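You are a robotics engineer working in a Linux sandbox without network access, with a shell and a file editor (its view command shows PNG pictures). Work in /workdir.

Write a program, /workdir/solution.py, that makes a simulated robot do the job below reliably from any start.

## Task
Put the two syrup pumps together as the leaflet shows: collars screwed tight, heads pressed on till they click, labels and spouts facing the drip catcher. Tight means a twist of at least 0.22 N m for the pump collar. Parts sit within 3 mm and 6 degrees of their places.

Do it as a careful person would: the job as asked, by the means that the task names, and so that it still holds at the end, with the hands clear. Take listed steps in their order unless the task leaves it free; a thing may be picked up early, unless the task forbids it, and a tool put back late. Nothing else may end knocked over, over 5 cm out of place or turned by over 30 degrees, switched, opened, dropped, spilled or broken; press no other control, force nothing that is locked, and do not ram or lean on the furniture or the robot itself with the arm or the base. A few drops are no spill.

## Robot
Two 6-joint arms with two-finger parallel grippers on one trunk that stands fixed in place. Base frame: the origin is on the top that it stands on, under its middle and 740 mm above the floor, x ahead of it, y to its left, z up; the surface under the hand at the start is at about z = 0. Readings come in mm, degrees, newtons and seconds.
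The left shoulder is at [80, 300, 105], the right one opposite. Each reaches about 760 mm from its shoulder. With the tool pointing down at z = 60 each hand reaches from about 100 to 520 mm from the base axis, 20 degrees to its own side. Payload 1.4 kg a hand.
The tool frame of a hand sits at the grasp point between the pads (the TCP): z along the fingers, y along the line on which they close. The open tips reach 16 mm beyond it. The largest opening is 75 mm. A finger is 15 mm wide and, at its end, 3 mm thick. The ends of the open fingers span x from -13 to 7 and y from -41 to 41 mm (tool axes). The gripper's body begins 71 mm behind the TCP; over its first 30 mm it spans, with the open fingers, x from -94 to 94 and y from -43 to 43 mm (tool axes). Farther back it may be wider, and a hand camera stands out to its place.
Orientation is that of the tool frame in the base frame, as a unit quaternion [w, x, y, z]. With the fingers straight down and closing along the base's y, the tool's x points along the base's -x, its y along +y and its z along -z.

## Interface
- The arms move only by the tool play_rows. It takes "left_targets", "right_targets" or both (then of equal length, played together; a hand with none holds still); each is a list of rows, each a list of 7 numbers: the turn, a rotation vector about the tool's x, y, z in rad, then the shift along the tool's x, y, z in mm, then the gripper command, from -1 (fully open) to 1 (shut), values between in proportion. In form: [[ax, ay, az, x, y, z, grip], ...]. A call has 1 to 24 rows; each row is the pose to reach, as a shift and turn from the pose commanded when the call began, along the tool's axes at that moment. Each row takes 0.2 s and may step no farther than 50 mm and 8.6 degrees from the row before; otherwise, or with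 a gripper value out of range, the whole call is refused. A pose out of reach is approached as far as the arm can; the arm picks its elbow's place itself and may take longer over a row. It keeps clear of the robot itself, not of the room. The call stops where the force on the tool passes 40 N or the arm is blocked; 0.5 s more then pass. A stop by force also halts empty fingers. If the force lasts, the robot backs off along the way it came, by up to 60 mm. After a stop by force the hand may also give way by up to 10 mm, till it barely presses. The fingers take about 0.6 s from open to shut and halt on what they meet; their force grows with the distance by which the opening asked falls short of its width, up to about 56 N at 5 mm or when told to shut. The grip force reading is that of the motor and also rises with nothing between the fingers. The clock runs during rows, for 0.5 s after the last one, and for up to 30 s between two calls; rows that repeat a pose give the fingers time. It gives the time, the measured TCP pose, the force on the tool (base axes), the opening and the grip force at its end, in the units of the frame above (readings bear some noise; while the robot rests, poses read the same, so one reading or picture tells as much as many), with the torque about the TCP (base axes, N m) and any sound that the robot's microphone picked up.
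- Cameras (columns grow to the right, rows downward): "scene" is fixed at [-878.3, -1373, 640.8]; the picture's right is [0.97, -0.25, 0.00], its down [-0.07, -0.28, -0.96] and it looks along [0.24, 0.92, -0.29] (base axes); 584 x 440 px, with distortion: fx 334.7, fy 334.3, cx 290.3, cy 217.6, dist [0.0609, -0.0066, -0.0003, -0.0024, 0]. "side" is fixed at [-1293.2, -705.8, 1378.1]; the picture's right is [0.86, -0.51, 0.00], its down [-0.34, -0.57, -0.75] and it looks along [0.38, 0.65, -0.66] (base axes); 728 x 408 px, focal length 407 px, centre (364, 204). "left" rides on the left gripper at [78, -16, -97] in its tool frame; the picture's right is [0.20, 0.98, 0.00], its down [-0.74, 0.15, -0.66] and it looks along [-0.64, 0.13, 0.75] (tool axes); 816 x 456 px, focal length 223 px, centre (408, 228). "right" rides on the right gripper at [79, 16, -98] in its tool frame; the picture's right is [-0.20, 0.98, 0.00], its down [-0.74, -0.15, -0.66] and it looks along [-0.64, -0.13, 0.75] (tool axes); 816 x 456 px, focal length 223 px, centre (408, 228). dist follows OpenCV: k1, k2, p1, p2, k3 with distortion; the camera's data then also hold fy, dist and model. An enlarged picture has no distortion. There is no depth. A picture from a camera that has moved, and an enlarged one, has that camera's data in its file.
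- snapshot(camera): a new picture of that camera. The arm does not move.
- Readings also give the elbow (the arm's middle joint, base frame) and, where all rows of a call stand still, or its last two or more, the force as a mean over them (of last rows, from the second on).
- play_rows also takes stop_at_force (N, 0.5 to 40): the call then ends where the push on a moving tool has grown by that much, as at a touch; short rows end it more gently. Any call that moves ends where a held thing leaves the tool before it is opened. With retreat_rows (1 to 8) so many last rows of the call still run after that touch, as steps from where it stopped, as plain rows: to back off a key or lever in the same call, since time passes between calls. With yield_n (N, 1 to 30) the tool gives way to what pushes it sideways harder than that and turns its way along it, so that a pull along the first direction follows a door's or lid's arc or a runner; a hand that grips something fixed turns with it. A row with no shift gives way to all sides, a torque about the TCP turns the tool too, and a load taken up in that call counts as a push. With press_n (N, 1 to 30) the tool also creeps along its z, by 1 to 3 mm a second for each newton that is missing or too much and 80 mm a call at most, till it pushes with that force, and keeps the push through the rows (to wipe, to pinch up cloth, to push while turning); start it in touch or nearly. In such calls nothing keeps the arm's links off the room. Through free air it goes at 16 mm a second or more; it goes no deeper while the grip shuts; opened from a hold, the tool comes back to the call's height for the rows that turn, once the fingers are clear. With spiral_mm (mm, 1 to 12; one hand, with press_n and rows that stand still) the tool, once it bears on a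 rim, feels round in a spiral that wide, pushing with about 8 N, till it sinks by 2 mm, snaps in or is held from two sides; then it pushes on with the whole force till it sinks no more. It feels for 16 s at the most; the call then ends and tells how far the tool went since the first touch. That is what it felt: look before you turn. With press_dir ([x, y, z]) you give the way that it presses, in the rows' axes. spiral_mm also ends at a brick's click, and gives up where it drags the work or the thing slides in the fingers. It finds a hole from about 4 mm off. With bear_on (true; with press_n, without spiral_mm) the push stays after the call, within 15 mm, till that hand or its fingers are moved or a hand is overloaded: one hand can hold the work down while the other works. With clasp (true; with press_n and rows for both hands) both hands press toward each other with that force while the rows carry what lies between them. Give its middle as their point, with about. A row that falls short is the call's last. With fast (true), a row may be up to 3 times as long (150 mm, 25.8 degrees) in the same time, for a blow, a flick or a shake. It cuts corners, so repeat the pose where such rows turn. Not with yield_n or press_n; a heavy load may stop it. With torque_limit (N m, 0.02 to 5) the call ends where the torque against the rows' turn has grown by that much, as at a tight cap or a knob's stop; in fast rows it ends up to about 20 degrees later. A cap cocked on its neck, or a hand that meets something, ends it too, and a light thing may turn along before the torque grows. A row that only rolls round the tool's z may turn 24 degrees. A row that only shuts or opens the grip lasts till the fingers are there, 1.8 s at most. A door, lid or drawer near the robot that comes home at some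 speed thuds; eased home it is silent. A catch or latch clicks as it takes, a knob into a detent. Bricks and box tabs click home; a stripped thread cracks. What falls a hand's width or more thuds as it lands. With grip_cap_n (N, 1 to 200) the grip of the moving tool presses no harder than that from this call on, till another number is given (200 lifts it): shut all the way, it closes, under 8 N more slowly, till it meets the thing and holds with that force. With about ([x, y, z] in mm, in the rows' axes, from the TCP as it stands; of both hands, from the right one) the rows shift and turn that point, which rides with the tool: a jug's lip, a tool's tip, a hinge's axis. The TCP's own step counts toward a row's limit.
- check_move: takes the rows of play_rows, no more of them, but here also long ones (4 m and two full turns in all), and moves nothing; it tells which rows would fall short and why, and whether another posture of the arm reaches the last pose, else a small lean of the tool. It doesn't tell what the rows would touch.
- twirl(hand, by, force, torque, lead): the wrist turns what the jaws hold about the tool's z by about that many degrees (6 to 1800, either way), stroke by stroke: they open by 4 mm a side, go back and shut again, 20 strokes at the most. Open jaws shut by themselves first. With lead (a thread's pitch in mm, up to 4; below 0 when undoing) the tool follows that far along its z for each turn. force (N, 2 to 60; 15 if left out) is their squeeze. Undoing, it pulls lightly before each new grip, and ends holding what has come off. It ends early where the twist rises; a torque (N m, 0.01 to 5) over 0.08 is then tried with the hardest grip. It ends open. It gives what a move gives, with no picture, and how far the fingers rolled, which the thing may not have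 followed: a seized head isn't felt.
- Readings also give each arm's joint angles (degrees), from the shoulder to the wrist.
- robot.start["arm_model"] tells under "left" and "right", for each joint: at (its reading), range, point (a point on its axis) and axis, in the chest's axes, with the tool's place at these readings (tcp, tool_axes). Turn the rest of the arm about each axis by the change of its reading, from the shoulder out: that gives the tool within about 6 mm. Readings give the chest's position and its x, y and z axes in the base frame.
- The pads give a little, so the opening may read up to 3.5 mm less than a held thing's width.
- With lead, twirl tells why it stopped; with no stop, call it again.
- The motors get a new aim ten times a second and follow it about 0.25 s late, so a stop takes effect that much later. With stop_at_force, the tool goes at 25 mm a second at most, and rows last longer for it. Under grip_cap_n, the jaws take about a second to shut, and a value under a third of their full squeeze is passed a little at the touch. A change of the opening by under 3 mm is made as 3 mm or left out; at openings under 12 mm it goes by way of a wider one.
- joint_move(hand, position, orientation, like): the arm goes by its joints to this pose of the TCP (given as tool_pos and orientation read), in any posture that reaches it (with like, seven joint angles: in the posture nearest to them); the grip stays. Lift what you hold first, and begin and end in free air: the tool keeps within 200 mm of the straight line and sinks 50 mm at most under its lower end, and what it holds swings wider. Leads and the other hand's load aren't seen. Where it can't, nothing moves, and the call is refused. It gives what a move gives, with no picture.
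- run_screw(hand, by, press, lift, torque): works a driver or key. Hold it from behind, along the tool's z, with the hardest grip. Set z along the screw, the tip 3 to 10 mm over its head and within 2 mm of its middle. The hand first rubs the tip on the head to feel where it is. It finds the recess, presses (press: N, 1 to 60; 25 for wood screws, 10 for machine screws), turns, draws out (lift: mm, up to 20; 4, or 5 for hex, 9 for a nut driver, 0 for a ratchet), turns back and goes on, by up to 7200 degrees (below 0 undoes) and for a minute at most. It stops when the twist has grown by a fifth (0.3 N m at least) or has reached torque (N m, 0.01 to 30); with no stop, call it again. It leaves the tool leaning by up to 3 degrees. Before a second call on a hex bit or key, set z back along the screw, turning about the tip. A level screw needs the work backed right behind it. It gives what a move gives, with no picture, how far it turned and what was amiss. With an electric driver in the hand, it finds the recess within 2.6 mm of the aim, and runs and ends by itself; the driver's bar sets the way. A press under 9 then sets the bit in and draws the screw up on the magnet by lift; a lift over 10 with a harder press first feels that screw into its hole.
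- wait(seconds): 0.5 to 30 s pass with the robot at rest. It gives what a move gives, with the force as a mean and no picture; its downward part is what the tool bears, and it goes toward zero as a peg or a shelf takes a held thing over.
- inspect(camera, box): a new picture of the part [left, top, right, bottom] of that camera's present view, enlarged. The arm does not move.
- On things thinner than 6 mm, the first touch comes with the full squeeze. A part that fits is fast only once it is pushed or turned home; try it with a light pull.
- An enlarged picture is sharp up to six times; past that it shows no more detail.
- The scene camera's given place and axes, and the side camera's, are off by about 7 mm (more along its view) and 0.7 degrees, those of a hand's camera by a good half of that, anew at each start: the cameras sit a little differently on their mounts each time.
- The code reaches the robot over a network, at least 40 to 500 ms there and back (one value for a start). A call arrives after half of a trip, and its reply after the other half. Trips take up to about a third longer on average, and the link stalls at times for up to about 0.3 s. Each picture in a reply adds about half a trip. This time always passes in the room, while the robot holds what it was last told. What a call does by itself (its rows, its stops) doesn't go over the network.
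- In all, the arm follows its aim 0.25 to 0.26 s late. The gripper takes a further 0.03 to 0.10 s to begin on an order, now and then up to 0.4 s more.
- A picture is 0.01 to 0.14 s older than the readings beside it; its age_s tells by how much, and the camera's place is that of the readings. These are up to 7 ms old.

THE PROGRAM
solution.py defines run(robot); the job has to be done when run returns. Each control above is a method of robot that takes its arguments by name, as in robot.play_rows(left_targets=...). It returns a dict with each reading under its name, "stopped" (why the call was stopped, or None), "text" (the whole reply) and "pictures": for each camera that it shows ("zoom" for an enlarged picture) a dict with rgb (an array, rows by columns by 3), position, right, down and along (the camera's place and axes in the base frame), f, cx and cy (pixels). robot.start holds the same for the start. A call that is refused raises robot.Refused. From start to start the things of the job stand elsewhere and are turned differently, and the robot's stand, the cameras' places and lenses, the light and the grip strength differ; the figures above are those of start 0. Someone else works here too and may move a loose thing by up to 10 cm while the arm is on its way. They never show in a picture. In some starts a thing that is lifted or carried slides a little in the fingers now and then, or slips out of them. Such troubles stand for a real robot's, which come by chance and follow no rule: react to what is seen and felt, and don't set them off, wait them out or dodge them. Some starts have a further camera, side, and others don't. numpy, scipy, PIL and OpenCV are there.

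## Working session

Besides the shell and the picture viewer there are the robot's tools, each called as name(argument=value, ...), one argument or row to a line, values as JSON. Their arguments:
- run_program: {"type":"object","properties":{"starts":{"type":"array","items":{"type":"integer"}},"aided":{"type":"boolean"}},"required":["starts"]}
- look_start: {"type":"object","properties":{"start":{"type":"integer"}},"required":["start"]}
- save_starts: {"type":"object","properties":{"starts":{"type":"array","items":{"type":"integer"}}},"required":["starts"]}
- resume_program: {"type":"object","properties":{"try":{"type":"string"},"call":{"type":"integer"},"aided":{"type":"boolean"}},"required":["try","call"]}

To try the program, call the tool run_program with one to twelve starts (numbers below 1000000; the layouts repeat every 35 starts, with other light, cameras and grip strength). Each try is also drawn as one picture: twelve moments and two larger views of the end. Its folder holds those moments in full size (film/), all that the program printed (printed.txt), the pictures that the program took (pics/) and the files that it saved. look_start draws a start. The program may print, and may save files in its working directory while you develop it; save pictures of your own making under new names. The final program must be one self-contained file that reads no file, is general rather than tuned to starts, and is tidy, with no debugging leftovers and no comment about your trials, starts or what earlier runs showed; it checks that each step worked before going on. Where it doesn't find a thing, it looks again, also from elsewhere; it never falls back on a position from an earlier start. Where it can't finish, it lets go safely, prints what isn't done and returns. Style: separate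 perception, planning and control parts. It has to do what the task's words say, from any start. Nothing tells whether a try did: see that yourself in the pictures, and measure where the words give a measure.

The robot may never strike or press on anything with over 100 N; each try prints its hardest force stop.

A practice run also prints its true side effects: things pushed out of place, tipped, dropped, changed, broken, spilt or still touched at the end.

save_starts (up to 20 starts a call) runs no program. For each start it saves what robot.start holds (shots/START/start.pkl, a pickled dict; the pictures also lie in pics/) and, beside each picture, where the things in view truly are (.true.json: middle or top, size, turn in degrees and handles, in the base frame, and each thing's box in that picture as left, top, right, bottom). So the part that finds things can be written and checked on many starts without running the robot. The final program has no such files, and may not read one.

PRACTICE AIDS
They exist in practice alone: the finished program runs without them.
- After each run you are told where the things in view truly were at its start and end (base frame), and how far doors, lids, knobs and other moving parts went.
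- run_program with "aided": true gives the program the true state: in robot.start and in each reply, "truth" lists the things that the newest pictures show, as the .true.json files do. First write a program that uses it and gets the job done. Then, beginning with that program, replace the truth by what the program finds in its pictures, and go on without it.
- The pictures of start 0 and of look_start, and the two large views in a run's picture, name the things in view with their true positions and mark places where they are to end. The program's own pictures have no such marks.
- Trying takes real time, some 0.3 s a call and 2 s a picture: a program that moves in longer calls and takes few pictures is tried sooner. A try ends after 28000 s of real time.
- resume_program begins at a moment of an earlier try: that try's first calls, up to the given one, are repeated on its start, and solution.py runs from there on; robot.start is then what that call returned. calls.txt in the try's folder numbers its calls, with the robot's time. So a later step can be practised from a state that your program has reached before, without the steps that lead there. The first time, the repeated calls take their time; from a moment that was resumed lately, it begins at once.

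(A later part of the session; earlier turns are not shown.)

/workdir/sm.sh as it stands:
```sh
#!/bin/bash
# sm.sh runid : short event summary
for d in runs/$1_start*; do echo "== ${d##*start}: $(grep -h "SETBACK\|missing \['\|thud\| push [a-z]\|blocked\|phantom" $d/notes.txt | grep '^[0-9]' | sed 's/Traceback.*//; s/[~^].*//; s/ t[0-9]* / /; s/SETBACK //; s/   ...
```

run_program(
  starts=[60,61,62,63,64,65,66,67,68,69],
)

```text
start 60: the program ran to its end; ended at 1780 s after 1196 calls; force stops 0; side effects: none; picture: runs/055_start60/film.png
truly, at the start (base frame, mm): syrup stand middle [409.0, 395.0, 24.0], turned -78.0 degrees; drip catcher middle [205.0, 383.0, 9.0], turned 11.0 degrees; brown sugar jar middle [448.0, 602.0, 67.0], turned 22.0 degrees; pump barrel middle [356.0, 585.0, 11.0], turned 164.0 degrees; pump spring middle [207.0, 629.0, 15.0], turned -87.0 degrees; pump plunger middle [295.0, 602.0, 46.0], turned -90.0 degrees; honey jar middle [395.0, 212.0, 67.0], turned -8.0 degrees; pump barrel middle [81.0, 134.0, 11.0], turned 64.0 degrees; pump spring middle [537.0, 318.0, 15.0], turned 109.0 degrees; pump collar middle [426.0, 703.0, 16.0], turned -60.0 degrees; pump head middle [160.0, 481.0, 14.0], turned 119.0 degrees; pump collar middle [390.0, 80.0, 16.0], turned 143.0 degrees; pump head middle [308.0, 53.0, 22.0], turned 14.0 degrees; parts drainer middle [295.0, 630.0, 24.0], turned -90.0 degrees; lacquer rice box middle [375.0, -435.0, 25.0], turned -90.0 degrees; rice box cover middle [413.0, -150.0, 18.0], turned -90.0 degrees
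truly, at the end (base frame, mm): syrup stand middle [409.0, 395.0, 24.0], turned -79.0 degrees; drip catcher middle [379.0, 389.0, 17.0], turned 102.0 degrees; brown sugar jar middle [429.0, 446.0, 75.0], turned -80.0 degrees; pump barrel middle [429.0, 445.0, 90.0], turned 120.0 degrees; pump plunger middle [429.0, 445.0, 160.0], turned -149.0 degrees; honey jar middle [448.0, 356.0, 75.0], turned -80.0 degrees; pump barrel middle [448.0, 355.0, 90.0], turned 137.0 degrees; pump spring middle [430.0, 446.0, 107.0], turned 91.0 degrees; pump plunger middle [448.0, 356.0, 159.0], turned -50.0 degrees; pump collar middle [429.0, 446.0, 146.0], turned 109.0 degrees; pump head middle [406.0, 441.0, 198.0], turned -79.0 degrees; pump collar middle [448.0, 356.0, 146.0], turned 99.0 degrees; pump head middle [426.0, 351.0, 198.0], turned -78.0 degrees
Both pumps are assembled.

start 61: the simulator could not run this start; take another

start 62: the program ran to its end; ended at 1735 s after 1267 calls; force stops 0; side effects: none; picture: runs/055_start62/film.png
truly, at the start (base frame, mm): syrup stand middle [396.0, 103.0, 24.0], turned -85.0 degrees; drip catcher middle [152.0, 43.0, 9.0], turned -88.0 degrees; brown sugar jar middle [552.0, -11.0, 67.0], turned 68.0 degrees; pump barrel middle [391.0, 478.0, 11.0], turned -77.0 degrees; pump plunger middle [309.0, 297.0, 46.0], turned -95.0 degrees; honey jar middle [89.0, -82.0, 67.0], turned -1.0 degrees; pump barrel middle [238.0, 62.0, 11.0], turned -139.0 degrees; pump collar middle [214.0, 460.0, 16.0], turned 131.0 degrees; pump head middle [185.0, 259.0, 14.0], turned -100.0 degrees; pump collar middle [447.0, -234.0, 16.0], turned -69.0 degrees; pump head middle [597.0, -100.0, 14.0],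 turned -42.0 degrees; parts drainer middle [312.0, 325.0, 24.0], turned -95.0 degrees; rice box cover middle [413.0, -450.0, 18.0], turned -90.0 degrees; parts drainer middle [299.0, -166.0, 24.0], turned -87.0 degrees; leaflet middle [601.0, 286.0, 133.0], turned -92.0 degrees; long divider middle [281.0, -450.0, 24.0], turned -90.0 degrees
truly, at the end (base frame, mm): syrup stand middle [397.0, 103.0, 24.0], turned -85.0 degrees; drip catcher middle [365.0, 100.0, 17.0], turned -85.0 degrees; brown sugar jar middle [423.0, 152.0, 75.0], turned -86.0 degrees; pump barrel middle [431.0, 60.0, 90.0], turned 54.0 degrees; pump spring middle [422.0, 152.0, 107.0], turned -122.0 degrees; pump plunger middle [422.0, 152.0, 159.0], turned -158.0 degrees; honey jar middle [431.0, 60.0, 75.0], turned -86.0 degrees; pump barrel middle [422.0, 151.0, 90.0], turned 97.0 degrees; pump plunger middle [430.0, 59.0, 159.0], turned -89.0 degrees; pump collar middle [423.0, 152.0, 146.0], turned -31.0 degrees; pump head middle [400.0, 150.0, 198.0], turned -85.0 degrees; pump collar middle [431.0, 60.0, 146.0], turned -164.0 degrees; pump head middle [408.0, 57.0, 198.0], turned -85.0 degrees; short divider middle [245.0, -450.0, 24.0], turned -90.0 degrees; long divider middle [281.0, -450.0, 24.0], turned -90.0 degrees
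Both pumps are assembled.

start 63: the program ran to its end; ended at 1711 s after 1201 calls; force stops 0; side effects: none; picture: runs/055_start63/film.png
truly, at the start (base frame, mm): syrup stand middle [394.0, -44.0, 24.0], turned -87.0 degrees; drip catcher middle [166.0, -100.0, 9.0], turned 86.0 degrees; brown sugar jar middle [411.0, 151.0, 67.0], turned 120.0 degrees; pump barrel middle [220.0, 245.0, 15.0], turned 71.0 degrees; pump spring middle [297.0, -120.0, 15.0], turned -57.0 degrees; pump plunger middle [295.0, 202.0, 46.0], turned -90.0 degrees; honey jar middle [202.0, 139.0, 67.0], turned -12.0 degrees; pump barrel middle [352.0, -272.0, 15.0], turned -29.0 degrees; pump spring middle [522.0, -403.0, 15.0], turned 9.0 degrees; pump plunger middle [301.0, -261.0, 46.0], turned -93.0 degrees; pump collar middle [431.0, 281.0, 16.0], turned 28.0 degrees; pump collar middle [552.0, -122.0, 16.0], turned 80.0 degrees; pump head middle [150.0, -287.0, 14.0], turned 168.0 degrees; parts drainer middle [299.0, -289.0, 24.0], turned -93.0 degrees; parts drainer middle [295.0, 230.0, 24.0], turned -90.0 degrees; leaflet middle [597.0, 143.0, 133.0], turned -95.0 degrees
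truly, at the end (base frame, mm): syrup stand middle [394.0, -44.0, 24.0], turned -87.0 degrees; drip catcher middle [364.0, -45.0, 17.0], turned 93.0 degrees; brown sugar jar middle [422.0, 4.0, 75.0], turned -89.0 degrees; pump barrel middle [427.0, -88.0, 90.0], turned 60.0 degrees; pump spring middle [423.0, 4.0, 107.0], turned -90.0 degrees; pump plunger middle [422.0, 3.0, 159.0], turned -161.0 degrees; honey jar middle [427.0, -88.0, 75.0], turned -88.0 degrees; pump barrel middle [423.0, 3.0, 90.0], turned 153.0 degrees; pump spring middle [427.0, -89.0, 107.0], turned 100.0 degrees; pump plunger middle [427.0, -88.0, 159.0], turned -83.0 degrees; pump collar middle [427.0, -88.0, 146.0], turned -141.0 degrees; pump head middle [405.0, -90.0, 199.0], turned -87.0 degrees; pump collar middle [422.0, 4.0, 146.0], turned -122.0 degrees; pump head middle [400.0, 2.0, 198.0], turned -87.0 degrees; short divider middle [209.0, -550.0, 24.0], turned -90.0 degrees; short divider middle [245.0, -550.0, 24.0], turned -90.0 degrees
Both pumps are assembled.

start 64: the program ran to its end; ended at 1633 s after 1242 calls; force stops 0; side effects: none; picture: runs/055_start64/film.png
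truly, at the start (base frame, mm): syrup stand middle [422.0, 200.0, 24.0], turned -91.0 degrees; drip catcher middle [189.0, 171.0, 9.0], turned -154.0 degrees; brown sugar jar middle [166.0, 426.0, 67.0], turned -157.0 degrees; pump barrel middle [417.0, 614.0, 11.0], turned -133.0 degrees; pump plunger middle [286.0, 448.0, 46.0], turned -91.0 degrees; honey jar middle [496.0, -49.0, 67.0], turned -62.0 degrees; pump barrel middle [259.0, 70.0, 11.0], turned 90.0 degrees; pump spring middle [465.0, -190.0, 15.0], turned 91.0 degrees; pump collar middle [202.0, 305.0, 16.0], turned -17.0 degrees; pump head middle [396.0, 388.0, 14.0], turned -133.0 degrees; pump collar middle [390.0, -60.0, 16.0], turned -94.0 degrees; pump head middle [198.0, -101.0, 14.0], turned 59.0 degrees; rice box cover middle [413.0, -350.0, 18.0], turned -90.0 degrees; long divider middle [281.0, -350.0, 24.0], turned -90.0 degrees; short divider middle [245.0, -350.0, 24.0], turned -90.0 degrees; divider stand middle [245.0, -350.0, 9.0], turned -90.0 degrees
truly, at the end (base frame, mm): syrup stand middle [422.0, 200.0, 24.0], turned -91.0 degrees; drip catcher middle [392.0, 200.0, 17.0], turned -91.0 degrees; brown sugar jar middle [453.0, 246.0, 75.0], turned -92.0 degrees; pump barrel middle [451.0, 154.0, 90.0], turned -146.0 degrees; honey jar middle [451.0, 153.0, 75.0], turned -92.0 degrees; pump barrel middle [453.0, 246.0, 90.0], turned 61.0 degrees; pump plunger middle [451.0, 153.0, 159.0], turned -56.0 degrees; pump collar middle [453.0, 246.0, 146.0], turned -4.0 degrees; pump head middle [431.0, 246.0, 199.0], turned -91.0 degrees; pump collar middle [451.0, 153.0, 146.0], turned 113.0 degrees; pump head middle [429.0, 154.0, 198.0], turned -91.0 degrees; short divider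 middle [245.0, -350.0, 24.0], turned -90.0 degrees; short divider middle [209.0, -350.0, 24.0], turned -90.0 degrees; long divider middle [281.0, -350.0, 24.0], turned -90.0 degrees; parts drainer middle [286.0, 475.0, 24.0], turned -91.0 degrees
Setback: the catcher lies otherwise than planned for.
Both pumps are assembled.

start 65: the program ran to its end; ended at 1547 s after 939 calls; force stops 1, the hardest at 40 N; side effects: none; picture: runs/055_start65/film.png
truly, at the start (base frame, mm): syrup stand middle [400.0, -20.0, 24.0], turned -90.0 degrees; drip catcher middle [222.0, -19.0, 9.0], turned -8.0 degrees; brown sugar jar middle [452.0, 189.0, 67.0], turned -89.0 degrees; pump barrel middle [130.0, 156.0, 11.0], turned -33.0 degrees; pump spring middle [399.0, 115.0, 15.0], turned -24.0 degrees; pump plunger middle [295.0, 202.0, 46.0], turned -90.0 degrees; honey jar middle [531.0, -144.0, 67.0], turned -129.0 degrees; pump barrel middle [503.0, -308.0, 11.0], turned 155.0 degrees; pump collar middle [447.0, 339.0, 16.0], turned 60.0 degrees; pump head middle [361.0, 242.0, 14.0], turned -149.0 degrees; pump collar middle [376.0, -176.0, 16.0], turned -85.0 degrees; pump head middle [198.0, -169.0, 14.0], turned -96.0 degrees; parts drainer middle [292.0, -283.0, 24.0], turned -90.0 degrees; parts drainer middle [295.0, 230.0, 24.0], turned -90.0 degrees; leaflet middle [605.0, 164.0, 133.0], turned -92.0 degrees; rice box cover middle [413.0, -550.0, 18.0], turned -90.0 degrees
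truly, at the end (base frame, mm): syrup stand middle [400.0, -20.0, 24.0], turned -90.0 degrees; drip catcher middle [368.0, -20.0, 17.0], turned 90.0 degrees; brown sugar jar middle [430.0, 26.0, 75.0], turned -92.0 degrees; pump barrel middle [431.0, 26.0, 90.0], turned 58.0 degrees; pump plunger middle [431.0, 26.0, 159.0], turned -107.0 degrees; honey jar middle [430.0, -66.0, 75.0], turned -90.0 degrees; pump barrel middle [429.0, -66.0, 91.0], turned 94.0 degrees; pump plunger middle [429.0, -65.0, 160.0], turned -105.0 degrees; pump collar middle [447.0, 339.0, 16.0], turned 60.0 degrees; pump head middle [361.0, 242.0, 14.0], turned -149.0 degrees; pump collar middle [430.0, 26.0, 146.0], turned 39.0 degrees; pump head middle [198.0, -169.0, 14.0], turned -96.0 degrees; short divider middle [245.0, -550.0, 24.0], turned -90.0 degrees; short divider middle [209.0, -550.0, 24.0], turned -90.0 degrees; long divider middle [281.0, -550.0, 24.0], turned -90.0 degrees; divider stand middle [245.0, -550.0, 9.0], turned -90.0 degrees
Setback: the spring isn't where it was.
Setback: there is no way to bring the collar to its place.
Setback: there is no way to bring the collar to its place.
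Setback: there is no way to bring the collar to its place.
Setback: the collar isn't where it was.
Setback: there is no way to bring the collar to its place.
Setback: there is no way to bring the collar to its place.
Setback: there is no way to bring the collar to its place.
Setback: there is no way to bring the collar to its place.
Setback: there is no way to bring the collar to its place.
Setback: there is no way to bring the collar to its place.
Setback: there is no way to bring the collar to its place.
Setback: there is no way to bring the collar to its place.
Not done: fit the collar of the honey jar; tighten the collar of the honey jar; fit the head of the brown jar; fit the head of the honey jar; set the head of the brown jar right; set the head of the honey jar right; take the hands clear.

start 66: the program ran to its end; ended at 1514 s after 1119 calls; force stops 0; side effects: none; picture: runs/055_start66/film.png
truly, at the start (base frame, mm): syrup stand middle [399.0, 80.0, 24.0], turned -89.0 degrees; drip catcher middle [212.0, 74.0, 9.0], turned -14.0 degrees; brown sugar jar middle [434.0, 273.0, 67.0], turned 44.0 degrees; pump barrel middle [181.0, 186.0, 11.0], turned 90.0 degrees; pump spring middle [184.0, 490.0, 15.0], turned -136.0 degrees; pump plunger middle [295.0, 302.0, 46.0], turned -90.0 degrees; honey jar middle [524.0, -13.0, 67.0], turned -116.0 degrees; pump barrel middle [145.0, -31.0, 11.0], turned 153.0 degrees; pump spring middle [496.0, -159.0, 15.0], turned -60.0 degrees; pump plunger middle [316.0, -122.0, 46.0], turned -93.0 degrees; pump collar middle [201.0, 351.0, 16.0], turned -107.0 degrees; pump head middle [448.0, -75.0, 14.0], turned 179.0 degrees; pump collar middle [209.0, -211.0, 16.0], turned -84.0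 degrees; pump head middle [220.0, -62.0, 14.0], turned -142.0 degrees; parts drainer middle [295.0, 330.0, 24.0], turned -90.0 degrees; rice box cover middle [413.0, -450.0, 18.0], turned -90.0 degrees
truly, at the end (base frame, mm): syrup stand middle [399.0, 80.0, 24.0], turned -89.0 degrees; drip catcher middle [367.0, 80.0, 17.0], turned -90.0 degrees; brown sugar jar middle [429.0, 127.0, 75.0], turned -91.0 degrees; pump barrel middle [429.0, 127.0, 90.0], turned 25.0 degrees; pump plunger middle [429.0, 127.0, 159.0], turned -144.0 degrees; honey jar middle [429.0, 35.0, 75.0], turned -91.0 degrees; pump barrel middle [430.0, 34.0, 90.0], turned 88.0 degrees; pump spring middle [429.0, 126.0, 107.0], turned 19.0 degrees; pump plunger middle [429.0, 34.0, 159.0], turned -94.0 degrees; pump collar middle [429.0, 127.0, 146.0], turned -63.0 degrees; pump head middle [406.0, 126.0, 198.0], turned -90.0 degrees; pump collar middle [429.0, 35.0, 146.0], turned 94.0 degrees; pump head middle [407.0, 34.0, 198.0], turned -90.0 degrees; short divider middle [209.0, -450.0, 24.0], turned -90.0 degrees; short divider middle [245.0, -450.0, 24.0], turned -90.0 degrees; long divider middle [281.0, -450.0, 24.0], turned -90.0 degrees
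Both pumps are assembled.

start 67: the program ran to its end; ended at 1876 s after 1309 calls; force stops 0; side effects: none; picture: runs/055_start67/film.png
truly, at the start (base frame, mm): syrup stand middle [367.0, 202.0, 24.0], turned -81.0 degrees; drip catcher middle [245.0, 180.0, 9.0], turned -90.0 degrees; brown sugar jar middle [554.0, 120.0, 67.0], turned 72.0 degrees; pump barrel middle [418.0, 567.0, 11.0], turned 66.0 degrees; pump spring middle [214.0, 358.0, 15.0], turned 104.0 degrees; pump plunger middle [295.0, 402.0, 46.0], turned -90.0 degrees; honey jar middle [529.0, 1.0, 67.0], turned 26.0 degrees; pump barrel middle [391.0, 7.0, 11.0], turned -45.0 degrees; pump spring middle [195.0, -138.0, 15.0], turned -119.0 degrees; pump plunger middle [309.0, -72.0, 46.0], turned -87.0 degrees; pump collar middle [334.0, 590.0, 16.0], turned -4.0 degrees; pump head middle [186.0, 420.0, 14.0], turned -138.0 degrees; pump collar middle [177.0, 191.0, 16.0], turned -96.0 degrees; pump head middle [251.0, 50.0, 14.0], turned 108.0 degrees; rice box cover middle [413.0, -350.0, 18.0], turned -90.0 degrees; long divider middle [281.0, -350.0, 24.0], turned -90.0 degrees
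truly, at the end (base frame, mm): syrup stand middle [368.0, 202.0, 24.0], turned -81.0 degrees; drip catcher middle [337.0, 196.0, 17.0], turned -81.0 degrees; brown sugar jar middle [390.0, 252.0, 75.0], turned -82.0 degrees; pump barrel middle [405.0, 162.0, 90.0], turned 60.0 degrees; pump plunger middle [390.0, 252.0, 159.0], turned -158.0 degrees; honey jar middle [405.0, 161.0, 75.0], turned -82.0 degrees; pump barrel middle [390.0, 252.0, 90.0], turned 52.0 degrees; pump plunger middle [405.0, 162.0, 159.0], turned -7.0 degrees; pump collar middle [405.0, 161.0, 146.0], turned 55.0 degrees; pump head middle [383.0, 158.0, 198.0], turned -80.0 degrees; pump collar middle [390.0, 252.0, 146.0], turned 5.0 degrees; pump head middle [368.0, 248.0, 198.0], turned -81.0 degrees; short divider middle [245.0, -350.0, 24.0], turned -90.0 degrees; short divider middle [209.0, -350.0, 24.0], turned -90.0 degrees; long divider middle [281.0, -350.0, 24.0], turned -90.0 degrees
Both pumps are assembled.

start 68: the program ran to its end; ended at 1722 s after 1151 calls; force stops 0; side effects: none; picture: runs/055_start68/film.png
truly, at the start (base frame, mm): syrup stand middle [417.0, 7.0, 24.0], turned -95.0 degrees; drip catcher middle [198.0, -82.0, 9.0], turned -171.0 degrees; brown sugar jar middle [96.0, 117.0, 67.0], turned -161.0 degrees; pump barrel middle [237.0, 35.0, 11.0], turned -103.0 degrees; pump spring middle [408.0, 332.0, 15.0], turned -177.0 degrees; honey jar middle [568.0, -102.0, 67.0], turned 24.0 degrees; pump barrel middle [521.0, -297.0, 11.0], turned 178.0 degrees; pump spring middle [158.0, -218.0, 15.0], turned -155.0 degrees; pump plunger middle [270.0, -224.0, 46.0], turned -102.0 degrees; pump collar middle [391.0, 176.0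, 16.0], turned 1.0 degrees; pump head middle [303.0, 245.0, 22.0], turned -92.0 degrees; pump collar middle [368.0, -149.0, 16.0], turned -161.0 degrees; pump head middle [364.0, -360.0, 14.0], turned -46.0 degrees; parts drainer middle [295.0, 230.0, 24.0], turned -90.0 degrees; parts drainer middle [264.0, -251.0, 24.0], turned -102.0 degrees; leaflet middle [604.0, 180.0, 133.0], turned -90.0 degrees
truly, at the end (base frame, mm): syrup stand middle [418.0, 7.0, 24.0], turned -96.0 degrees; drip catcher middle [387.0, 11.0, 17.0], turned -96.0 degrees; brown sugar jar middle [452.0, 50.0, 75.0], turned -97.0 degrees; pump barrel middle [452.0, 50.0, 90.0], turned 122.0 degrees; pump spring middle [452.0, 52.0, 107.0], turned 120.0 degrees; honey jar middle [443.0, -42.0, 75.0], turned -97.0 degrees; pump barrel middle [443.0, -41.0, 90.0], turned 164.0 degrees; pump plunger middle [443.0, -41.0, 159.0], turned -177.0 degrees; pump collar middle [452.0, 50.0, 146.0], turned -97.0 degrees; pump head middle [430.0, 52.0, 198.0], turned -96.0 degrees; pump collar middle [443.0, -42.0, 146.0], turned -40.0 degrees; pump head middle [421.0, -39.0, 198.0], turned -95.0 degrees; short divider middle [245.0, -550.0, 24.0], turned -90.0 degrees; short divider middle [209.0, -550.0, 24.0], turned -90.0 degrees; long divider middle [281.0, -550.0, 24.0], turned -90.0 degrees; divider stand middle [245.0, -550.0, 9.0], turned -90.0 degrees
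Both pumps are assembled.

start 69: the program ran to its end; ended at 1773 s after 1240 calls; force stops 0; side effects: none; picture: runs/055_start69/film.png
truly, at the start (base frame, mm): syrup stand middle [380.0, 96.0, 24.0], turned 83.0 degrees; drip catcher middle [249.0, 79.0, 9.0], turned 89.0 degrees; brown sugar jar middle [423.0, 306.0, 67.0], turned -13.0 degrees; pump barrel middle [379.0, 414.0, 11.0], turned 119.0 degrees; pump spring middle [361.0, 288.0, 15.0], turned -138.0 degrees; pump plunger middle [283.0, 334.0, 46.0], turned -93.0 degrees; honey jar middle [572.0, -131.0, 67.0], turned -30.0 degrees; pump barrel middle [433.0, -164.0, 11.0], turned -132.0 degrees; pump collar middle [179.0, 224.0, 16.0], turned 60.0 degrees; pump head middle [125.0, -26.0, 14.0], turned -60.0 degrees; pump collar middle [402.0, -57.0, 16.0], turned 35.0 degrees; pump head middle [145.0, -169.0, 14.0], turned 103.0 degrees; parts drainer middle [284.0, 362.0, 24.0], turned -93.0 degrees; rice box cover middle [413.0, -450.0, 18.0], turned -90.0 degrees; parts drainer middle [305.0, -170.0, 24.0], turned -95.0 degrees; long divider middle [281.0, -450.0, 24.0], turned -90.0 degrees
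truly, at the end (base frame, mm): syrup stand middle [380.0, 96.0, 24.0], turned 83.0 degrees; drip catcher middle [410.0, 93.0, 17.0], turned 83.0 degrees; brown sugar jar middle [345.0, 54.0, 75.0], turned 81.0 degrees; pump barrel middle [356.0, 146.0, 90.0], turned 67.0 degrees; pump spring middle [344.0, 56.0, 107.0], turned 124.0 degrees; pump plunger middle [356.0, 146.0, 159.0], turned -169.0 degrees; honey jar middle [356.0, 145.0, 75.0], turned 82.0 degrees; pump barrel middle [344.0, 54.0, 90.0], turned -146.0 degrees; pump plunger middle [345.0, 54.0, 159.0], turned -109.0 degrees; pump collar middle [356.0, 145.0, 146.0], turned -160.0 degrees; pump head middle [367.0, 51.0, 198.0], turned 83.0 degrees; pump collar middle [345.0, 54.0, 146.0], turned 159.0 degrees; pump head middle [378.0, 143.0, 199.0], turned 82.0 degrees; short divider middle [245.0, -450.0, 24.0], turned -90.0 degrees; short divider middle [209.0, -450.0, 24.0], turned -90.0 degrees; long divider middle [281.0, -450.0, 24.0], turned -90.0 degrees
Both pumps are assembled.
```

```bash
cd /workdir && ./sm.sh 055; grep -n "collar" runs/055_start65/notes.txt | cut -c1-220 | head -80
```

```text
== 60: 
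== 61: 44 the catcher isn't where it wasng(self.rig, catcher, Place;1110 the head isn't where it was;1123 phantom head at [533.3 -10.2 8.5];1123 searched around [283.3 -69.5]: missing ['head'];
== 62: 
== 63: 
== 64: 43 the catcher lies otherwise than planned forr, Place(plumb;520 blocked plunger [ -0.1 -0.2 0.1 -0.7 0.4 145.9];547 blocked plunger [ 0. -0.1 -0. 0.5 0.5 145.5];
== 65: 40 survey missing ['collar'];399 the spring isn't where it was;419 phantom collar at [ 333.7 -468.5 18.2];419 phantom spring at [ 279.1 -655.4 5.9];428 phantom spring at [ 265.5 -627.3 4.4];428 phantom collar at [ 333.4 -517.1 18.1];432 phantom spring at [ 214.3 -743.5 2.6];436 phantom spring at [ 206. -467.4 10.7];436 searched around [ 228.7 -637.4]: missing ['spring', 'col;641 there is no way to bring the collar to its place;644 there is no way to bring the collar to its place;645 there is no way to bring the collar to its place;875 the collar isn't where it wasin persist;886 there is no way to bring the collar to its place;887 there is no way to bring the collar to its place;888 there is no way to bring the collar to its place;889 there is no way to bring the collar to its place;890 there is no way to bring the collar to its place;936 there is no way to bring the collar to its place;937 there is no way to bring the collar to its place;938 there is no way to bring the collar to its place;
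== 66: 
== 67: 264 blocked honey jar [ 0.1 0.3 0.4 -0.4 0.6 6.3];
== 68: 
== 69: 604 blocked plunger [ -0.1 -0.3 -0.1 -0.3 -0.4 146.4];
14:40 t81 found collar s1.20 lean 0 at [ 368.4 -177.3   16.1]
21:40 t81 survey missing ['collar']
296:411 t622 found collar s0.80 lean 84 at [ 333.7 -468.5   18.2]
298:413 t636 #67 measure collar s0.28 n204 d[-0.1 -3.4  0.1 -1.9  2.9 -0.2] at [ 316.5 -465.4   15.4]
299:413 t636 #68 measure collar s0.32 n207 d[-0.1 -3.6  0.1 -2.1  9.2  0.8] at [ 316.3 -459.1   16.3]
300:413 t636 #69 TAKEN collar s0.42 n162 d[  1.8 172.8   1.4  -2.7   9.1  -1.4] at [ 346.1 -459.5   20.4]
301:415 t638 #70 measure collar s0.09 n183 d[ -0.   -0.1   0.1 -12.7  -2.3   0.8] at [ 305.6 -470.6   17.3]
302:415 t638 #71 measure collar s0.10 n183 d[  0.    0.1   1.9 -12.7  -2.9   1. ] at [ 305.6 -471.7   17.5]
307:419 t643 phantom collar at [ 333.7 -468.5   18.2]
310:419 t643 found collar s0.76 lean 83 at [ 333.4 -517.1   18.1]
317:426 t663 #82 measure collar s0.22 n207 d[-0.  -0.8  2.1 -1.7  1.3  0.7] at [ 316.3 -516.3   16.7]
318:426 t663 #83 measure collar s0.22 n206 d[-0.  -1.   2.1 -1.7  3.   1.2] at [ 316.3 -514.5   17.2]
319:426 t663 #84 TAKEN collar s0.30 n165 d[ -0.4 175.9   1.9  -2.8   1.2   0.9] at [ 345.7 -515.8   22. ]
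320:428 t666 #85 measure collar s0.08 n183 d[-0.  -1.8 -0.3 -9.1  0.6  0.1] at [ 309.  -516.3   15.9]
321:428 t666 #86 measure collar s0.15 n180 d[  0.1   9.3  -2.1 -17.1  -0.    0.9] at [ 300.8 -516.4   19.7]
323:428 t666 phantom collar at [ 333.4 -517.1   18.1]
336:436 t699 searched around [ 228.7 -637.4]: missing ['spring', 'collar']
339:488 t806 found collar s0.78 lean 113 at [506.   49.1  25. ]
341:490 t842 #95 measure collar s0.57 n166 d[ 0.   0.4  0.5 -0.3  2.2 -0.4] at [520.   50.8  30.7]
342:490 t842 #96 measure collar s0.62 n165 d[-0.1 -1.  -0.3  5.7  3.9 -0. ] at [525.8  52.3  31.4]
343:490 t842 #97 TAKEN collar s0.70 n206 d[  -9.2 -179.3    3.    -1.1    9.5    2.3] at [490.6  59.1  21.2]
440:639 t1042 STEP 10 fit the collar of the brown jar
441:641 t1047 #130 measure collar s0.45 n112 d[-0.1 -2.2 10.6  2.1 -0.6  0.6] at [493.1  55.9  21.3]
442:641 t1047 #131 measure collar s0.44 n113 d[-0.1 -2.5 10.7  2.3 -0.4  0.2] at [493.4  56.   20.8]
443:641 t1047 #132 TAKEN collar s0.74 n162 d[  7.7 168.   -2.7   6.2   4.7  -0.6] at [523.9  62.8  35.6]
444:641 t1047 SETBACK there is no way to bring the collar to its place^
459:<run_path>.Setback: there is no way to bring the collar to its place
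461:643 t1051 STEP 10 fit the collar of the brown jar
462:644 t1051 #133 measure collar s0.74 n163 d[-0.  -0.3  0.4 -0.4  3.2  0.6] at [523.4  66.1  36.3]
463:644 t1051 SETBACK there is no way to bring the collar to its place^
478:<run_path>.Setback: there is no way to bring the collar to its place
480:644 t1051 STEP 10 fit the collar of the brown jar
481:645 t1051 #134 measure collar s0.75 n163 d[ 0.   0.  -0.1 -0.2  0.1  0.2] at [523.2  66.1  36.5]
482:645 t1051 SETBACK there is no way to bring the collar to its place^
497:<run_path>.Setback: there is no way to bring the collar to its place
499:645 t1051 STEP 10 fit the collar of the brown jar
500:645 t1051 move collar right tilt 40 final True
501:648 t1061 #135 measure collar s0.83 n181 d[ 0.2  0.  -0.  -0.3 -0.1 -0.5] at [ 368.1 -177.4    0.1]
502:651 t1064 #136 measure collar s0.85 n178 d[ 0.1  0.   0.  -0.1  0.1  0.1] at [ 368.  -177.3    0.2]
504:660 t1076 #137 held collar s0.80 n155 d[-0.1 -0.2  0.1 -0.1  0.2  0. ] at [ 366.4 -177.6   22.4]
506:663 t1082 #138 held collar s0.81 n155 d[-0.   0.2 -0.   0.2 -0.   0. ] at [424.9  21.6 210.2]
510:670 t1086 #142 held collar s0.79 n155 d[-0.  -0.2 -0.  -0.3  0.2 -0.1] at [422.5  24.2 208.7]
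514:678 t1094 over collar [  0.1  -0.    0.    0.6  -0.3 195.6]
541:704 t1126 in collar [  0.1  -0.   -0.1  -0.3   0.9 128.3]
542:708 t1131 #146 measure collar s0.81 n172 d[ 0.1 -0.1  0.  -0.1  0.4  0.1] at [422.5  24.4 137.2]
543:708 t1131 rests collar [ 0.1 -0.1 45.  -0.1  0.7  0.7]
545:708 t1131 STEP 11 tighten the collar of the brown jar
547:712 t1142 #147 measure collar s0.81 n169 d[-0.1  0.   0.   0.4  0.4  0.5] at [422.9  24.7 137.7]
548:718 t1149 #148 measure collar s0.81 n156 d[-0.  -0.  -0.  -0.1 -0.1  0.3] at [422.8  24.6 138. ]
564:744 t1186 #150 measure collar s0.85 n119 d[ 0.3 -0.4 -0.  -0.6  0.2 -1.4] at [422.3  24.9 136.6]
579:766 t1218 #151 measure collar s0.85 n127 d[ 0.1 -0.3 -0.   0.1 -0.4 -1.2] at [422.5  24.5 135.4]
594:787 t1248 #152 measure collar s0.84 n117 d[-0.1  0.2  0.   0.   0.2 -1.1] at [422.4  24.6 134.3]
628:826 t1300 #153 measure collar s0.81 n127 d[ 0.1 -0.2 -0.   0.2 -0.2 -1.3] at [422.6  24.4 132.9]
664:868 t1354 #154 measure collar s0.83 n169 d[-0.6  0.7 -0.   0.4  0.9 -1.2] at [422.8  25.2 131.8]
668:869 t1354 STEP 12 fit the collar of the honey jar
669:873 t1362 #156 measure collar s0.37 n204 d[ 0.   0.3  3.9  4.7 -0.2  0.8] at [527.9  66.8  37.3]
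670:873 t1362 #157 measure collar s0.39 n203 d[ 0.1  1.9  9.5  4.6  4.  -2.6] at [528.   72.2  33.5]
671:875 t1368 #158 measure collar s0.33 n207 d[-0.  -1.2 -1.1  0.3 -1.2  0.3] at [523.2  64.7  37. ]
672:875 t1368 #159 measure collar s0.35 n205 d[  0.    1.2 -11.5   0.1  -6.8   0.8] at [523.1  56.8  37. ]
673:875 t1368 SETBACK the collar isn't where it wasin persist
690:<run_path>.Mislaid: the collar isn't where it was
693:883 t1390 found collar s1.00 lean 73 at [522.5  51.5  20.1]
694:885 t1401 #160 measure collar s0.42 n207 d[  0.    0.7 -12.8  -0.7  -0.7   0.5] at [507.3  54.3  16.2]
695:885 t1401 #161 measure collar s0.33 n211 d[-0.1 -5.6 -5.2 -2.1  6.4 -0.3] at [506.2  59.4  13.8]
697:885 t1401 STEP 12 fit the collar of the honey jar
698:886 t1401 #162 measure collar s0.42 n207 d[ 0.1  0.5  0.7  0.2 -0.3 -0.1] at [507.5  53.9  16.2]
699:886 t1401 #163 measure collar s0.38 n209 d[-0.6 -2.5 -1.1  1.4 -0.8 -2.9] at [509.   53.7  12.7]
700:886 t1401 SETBACK there is no way to bring the collar to its place^
715:<run_path>.Setback: there is no way to bring the collar to its place
717:886 t1401 STEP 12 fit the collar of the honey jar
718:887 t1401 #164 measure collar s0.43 n207 d[-0.  -0.2 -1.8  0.5  0.  -0.7] at [508.1  54.3  15.4]
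719:887 t1401 #165 measure collar s0.42 n208 d[-0.3 -1.3 -1.4 -1.3  3.9  1.8] at [506.4  58.1  17.6]
720:887 t1401 SETBACK there is no way to bring the collar to its place^
735:<run_path>.Setback: there is no way to bring the collar to its place
737:887 t1401 STEP 12 fit the collar of the honey jar
738:888 t1401 #166 measure collar s0.44 n207 d[-0.  -0.   0.3 -0.7  0.4  0.9] at [507.4  54.6  16.4]
739:888 t1401 #167 measure collar s0.42 n207 d[-0.4 -1.4 -0.  -1.5  3.7  1.7] at [506.8  58.   16.8]
740:888 t1401 SETBACK there is no way to bring the collar to its place^
755:<run_path>.Setback: there is no way to bring the collar to its place
757:888 t1401 STEP 12 fit the collar of the honey jar
```

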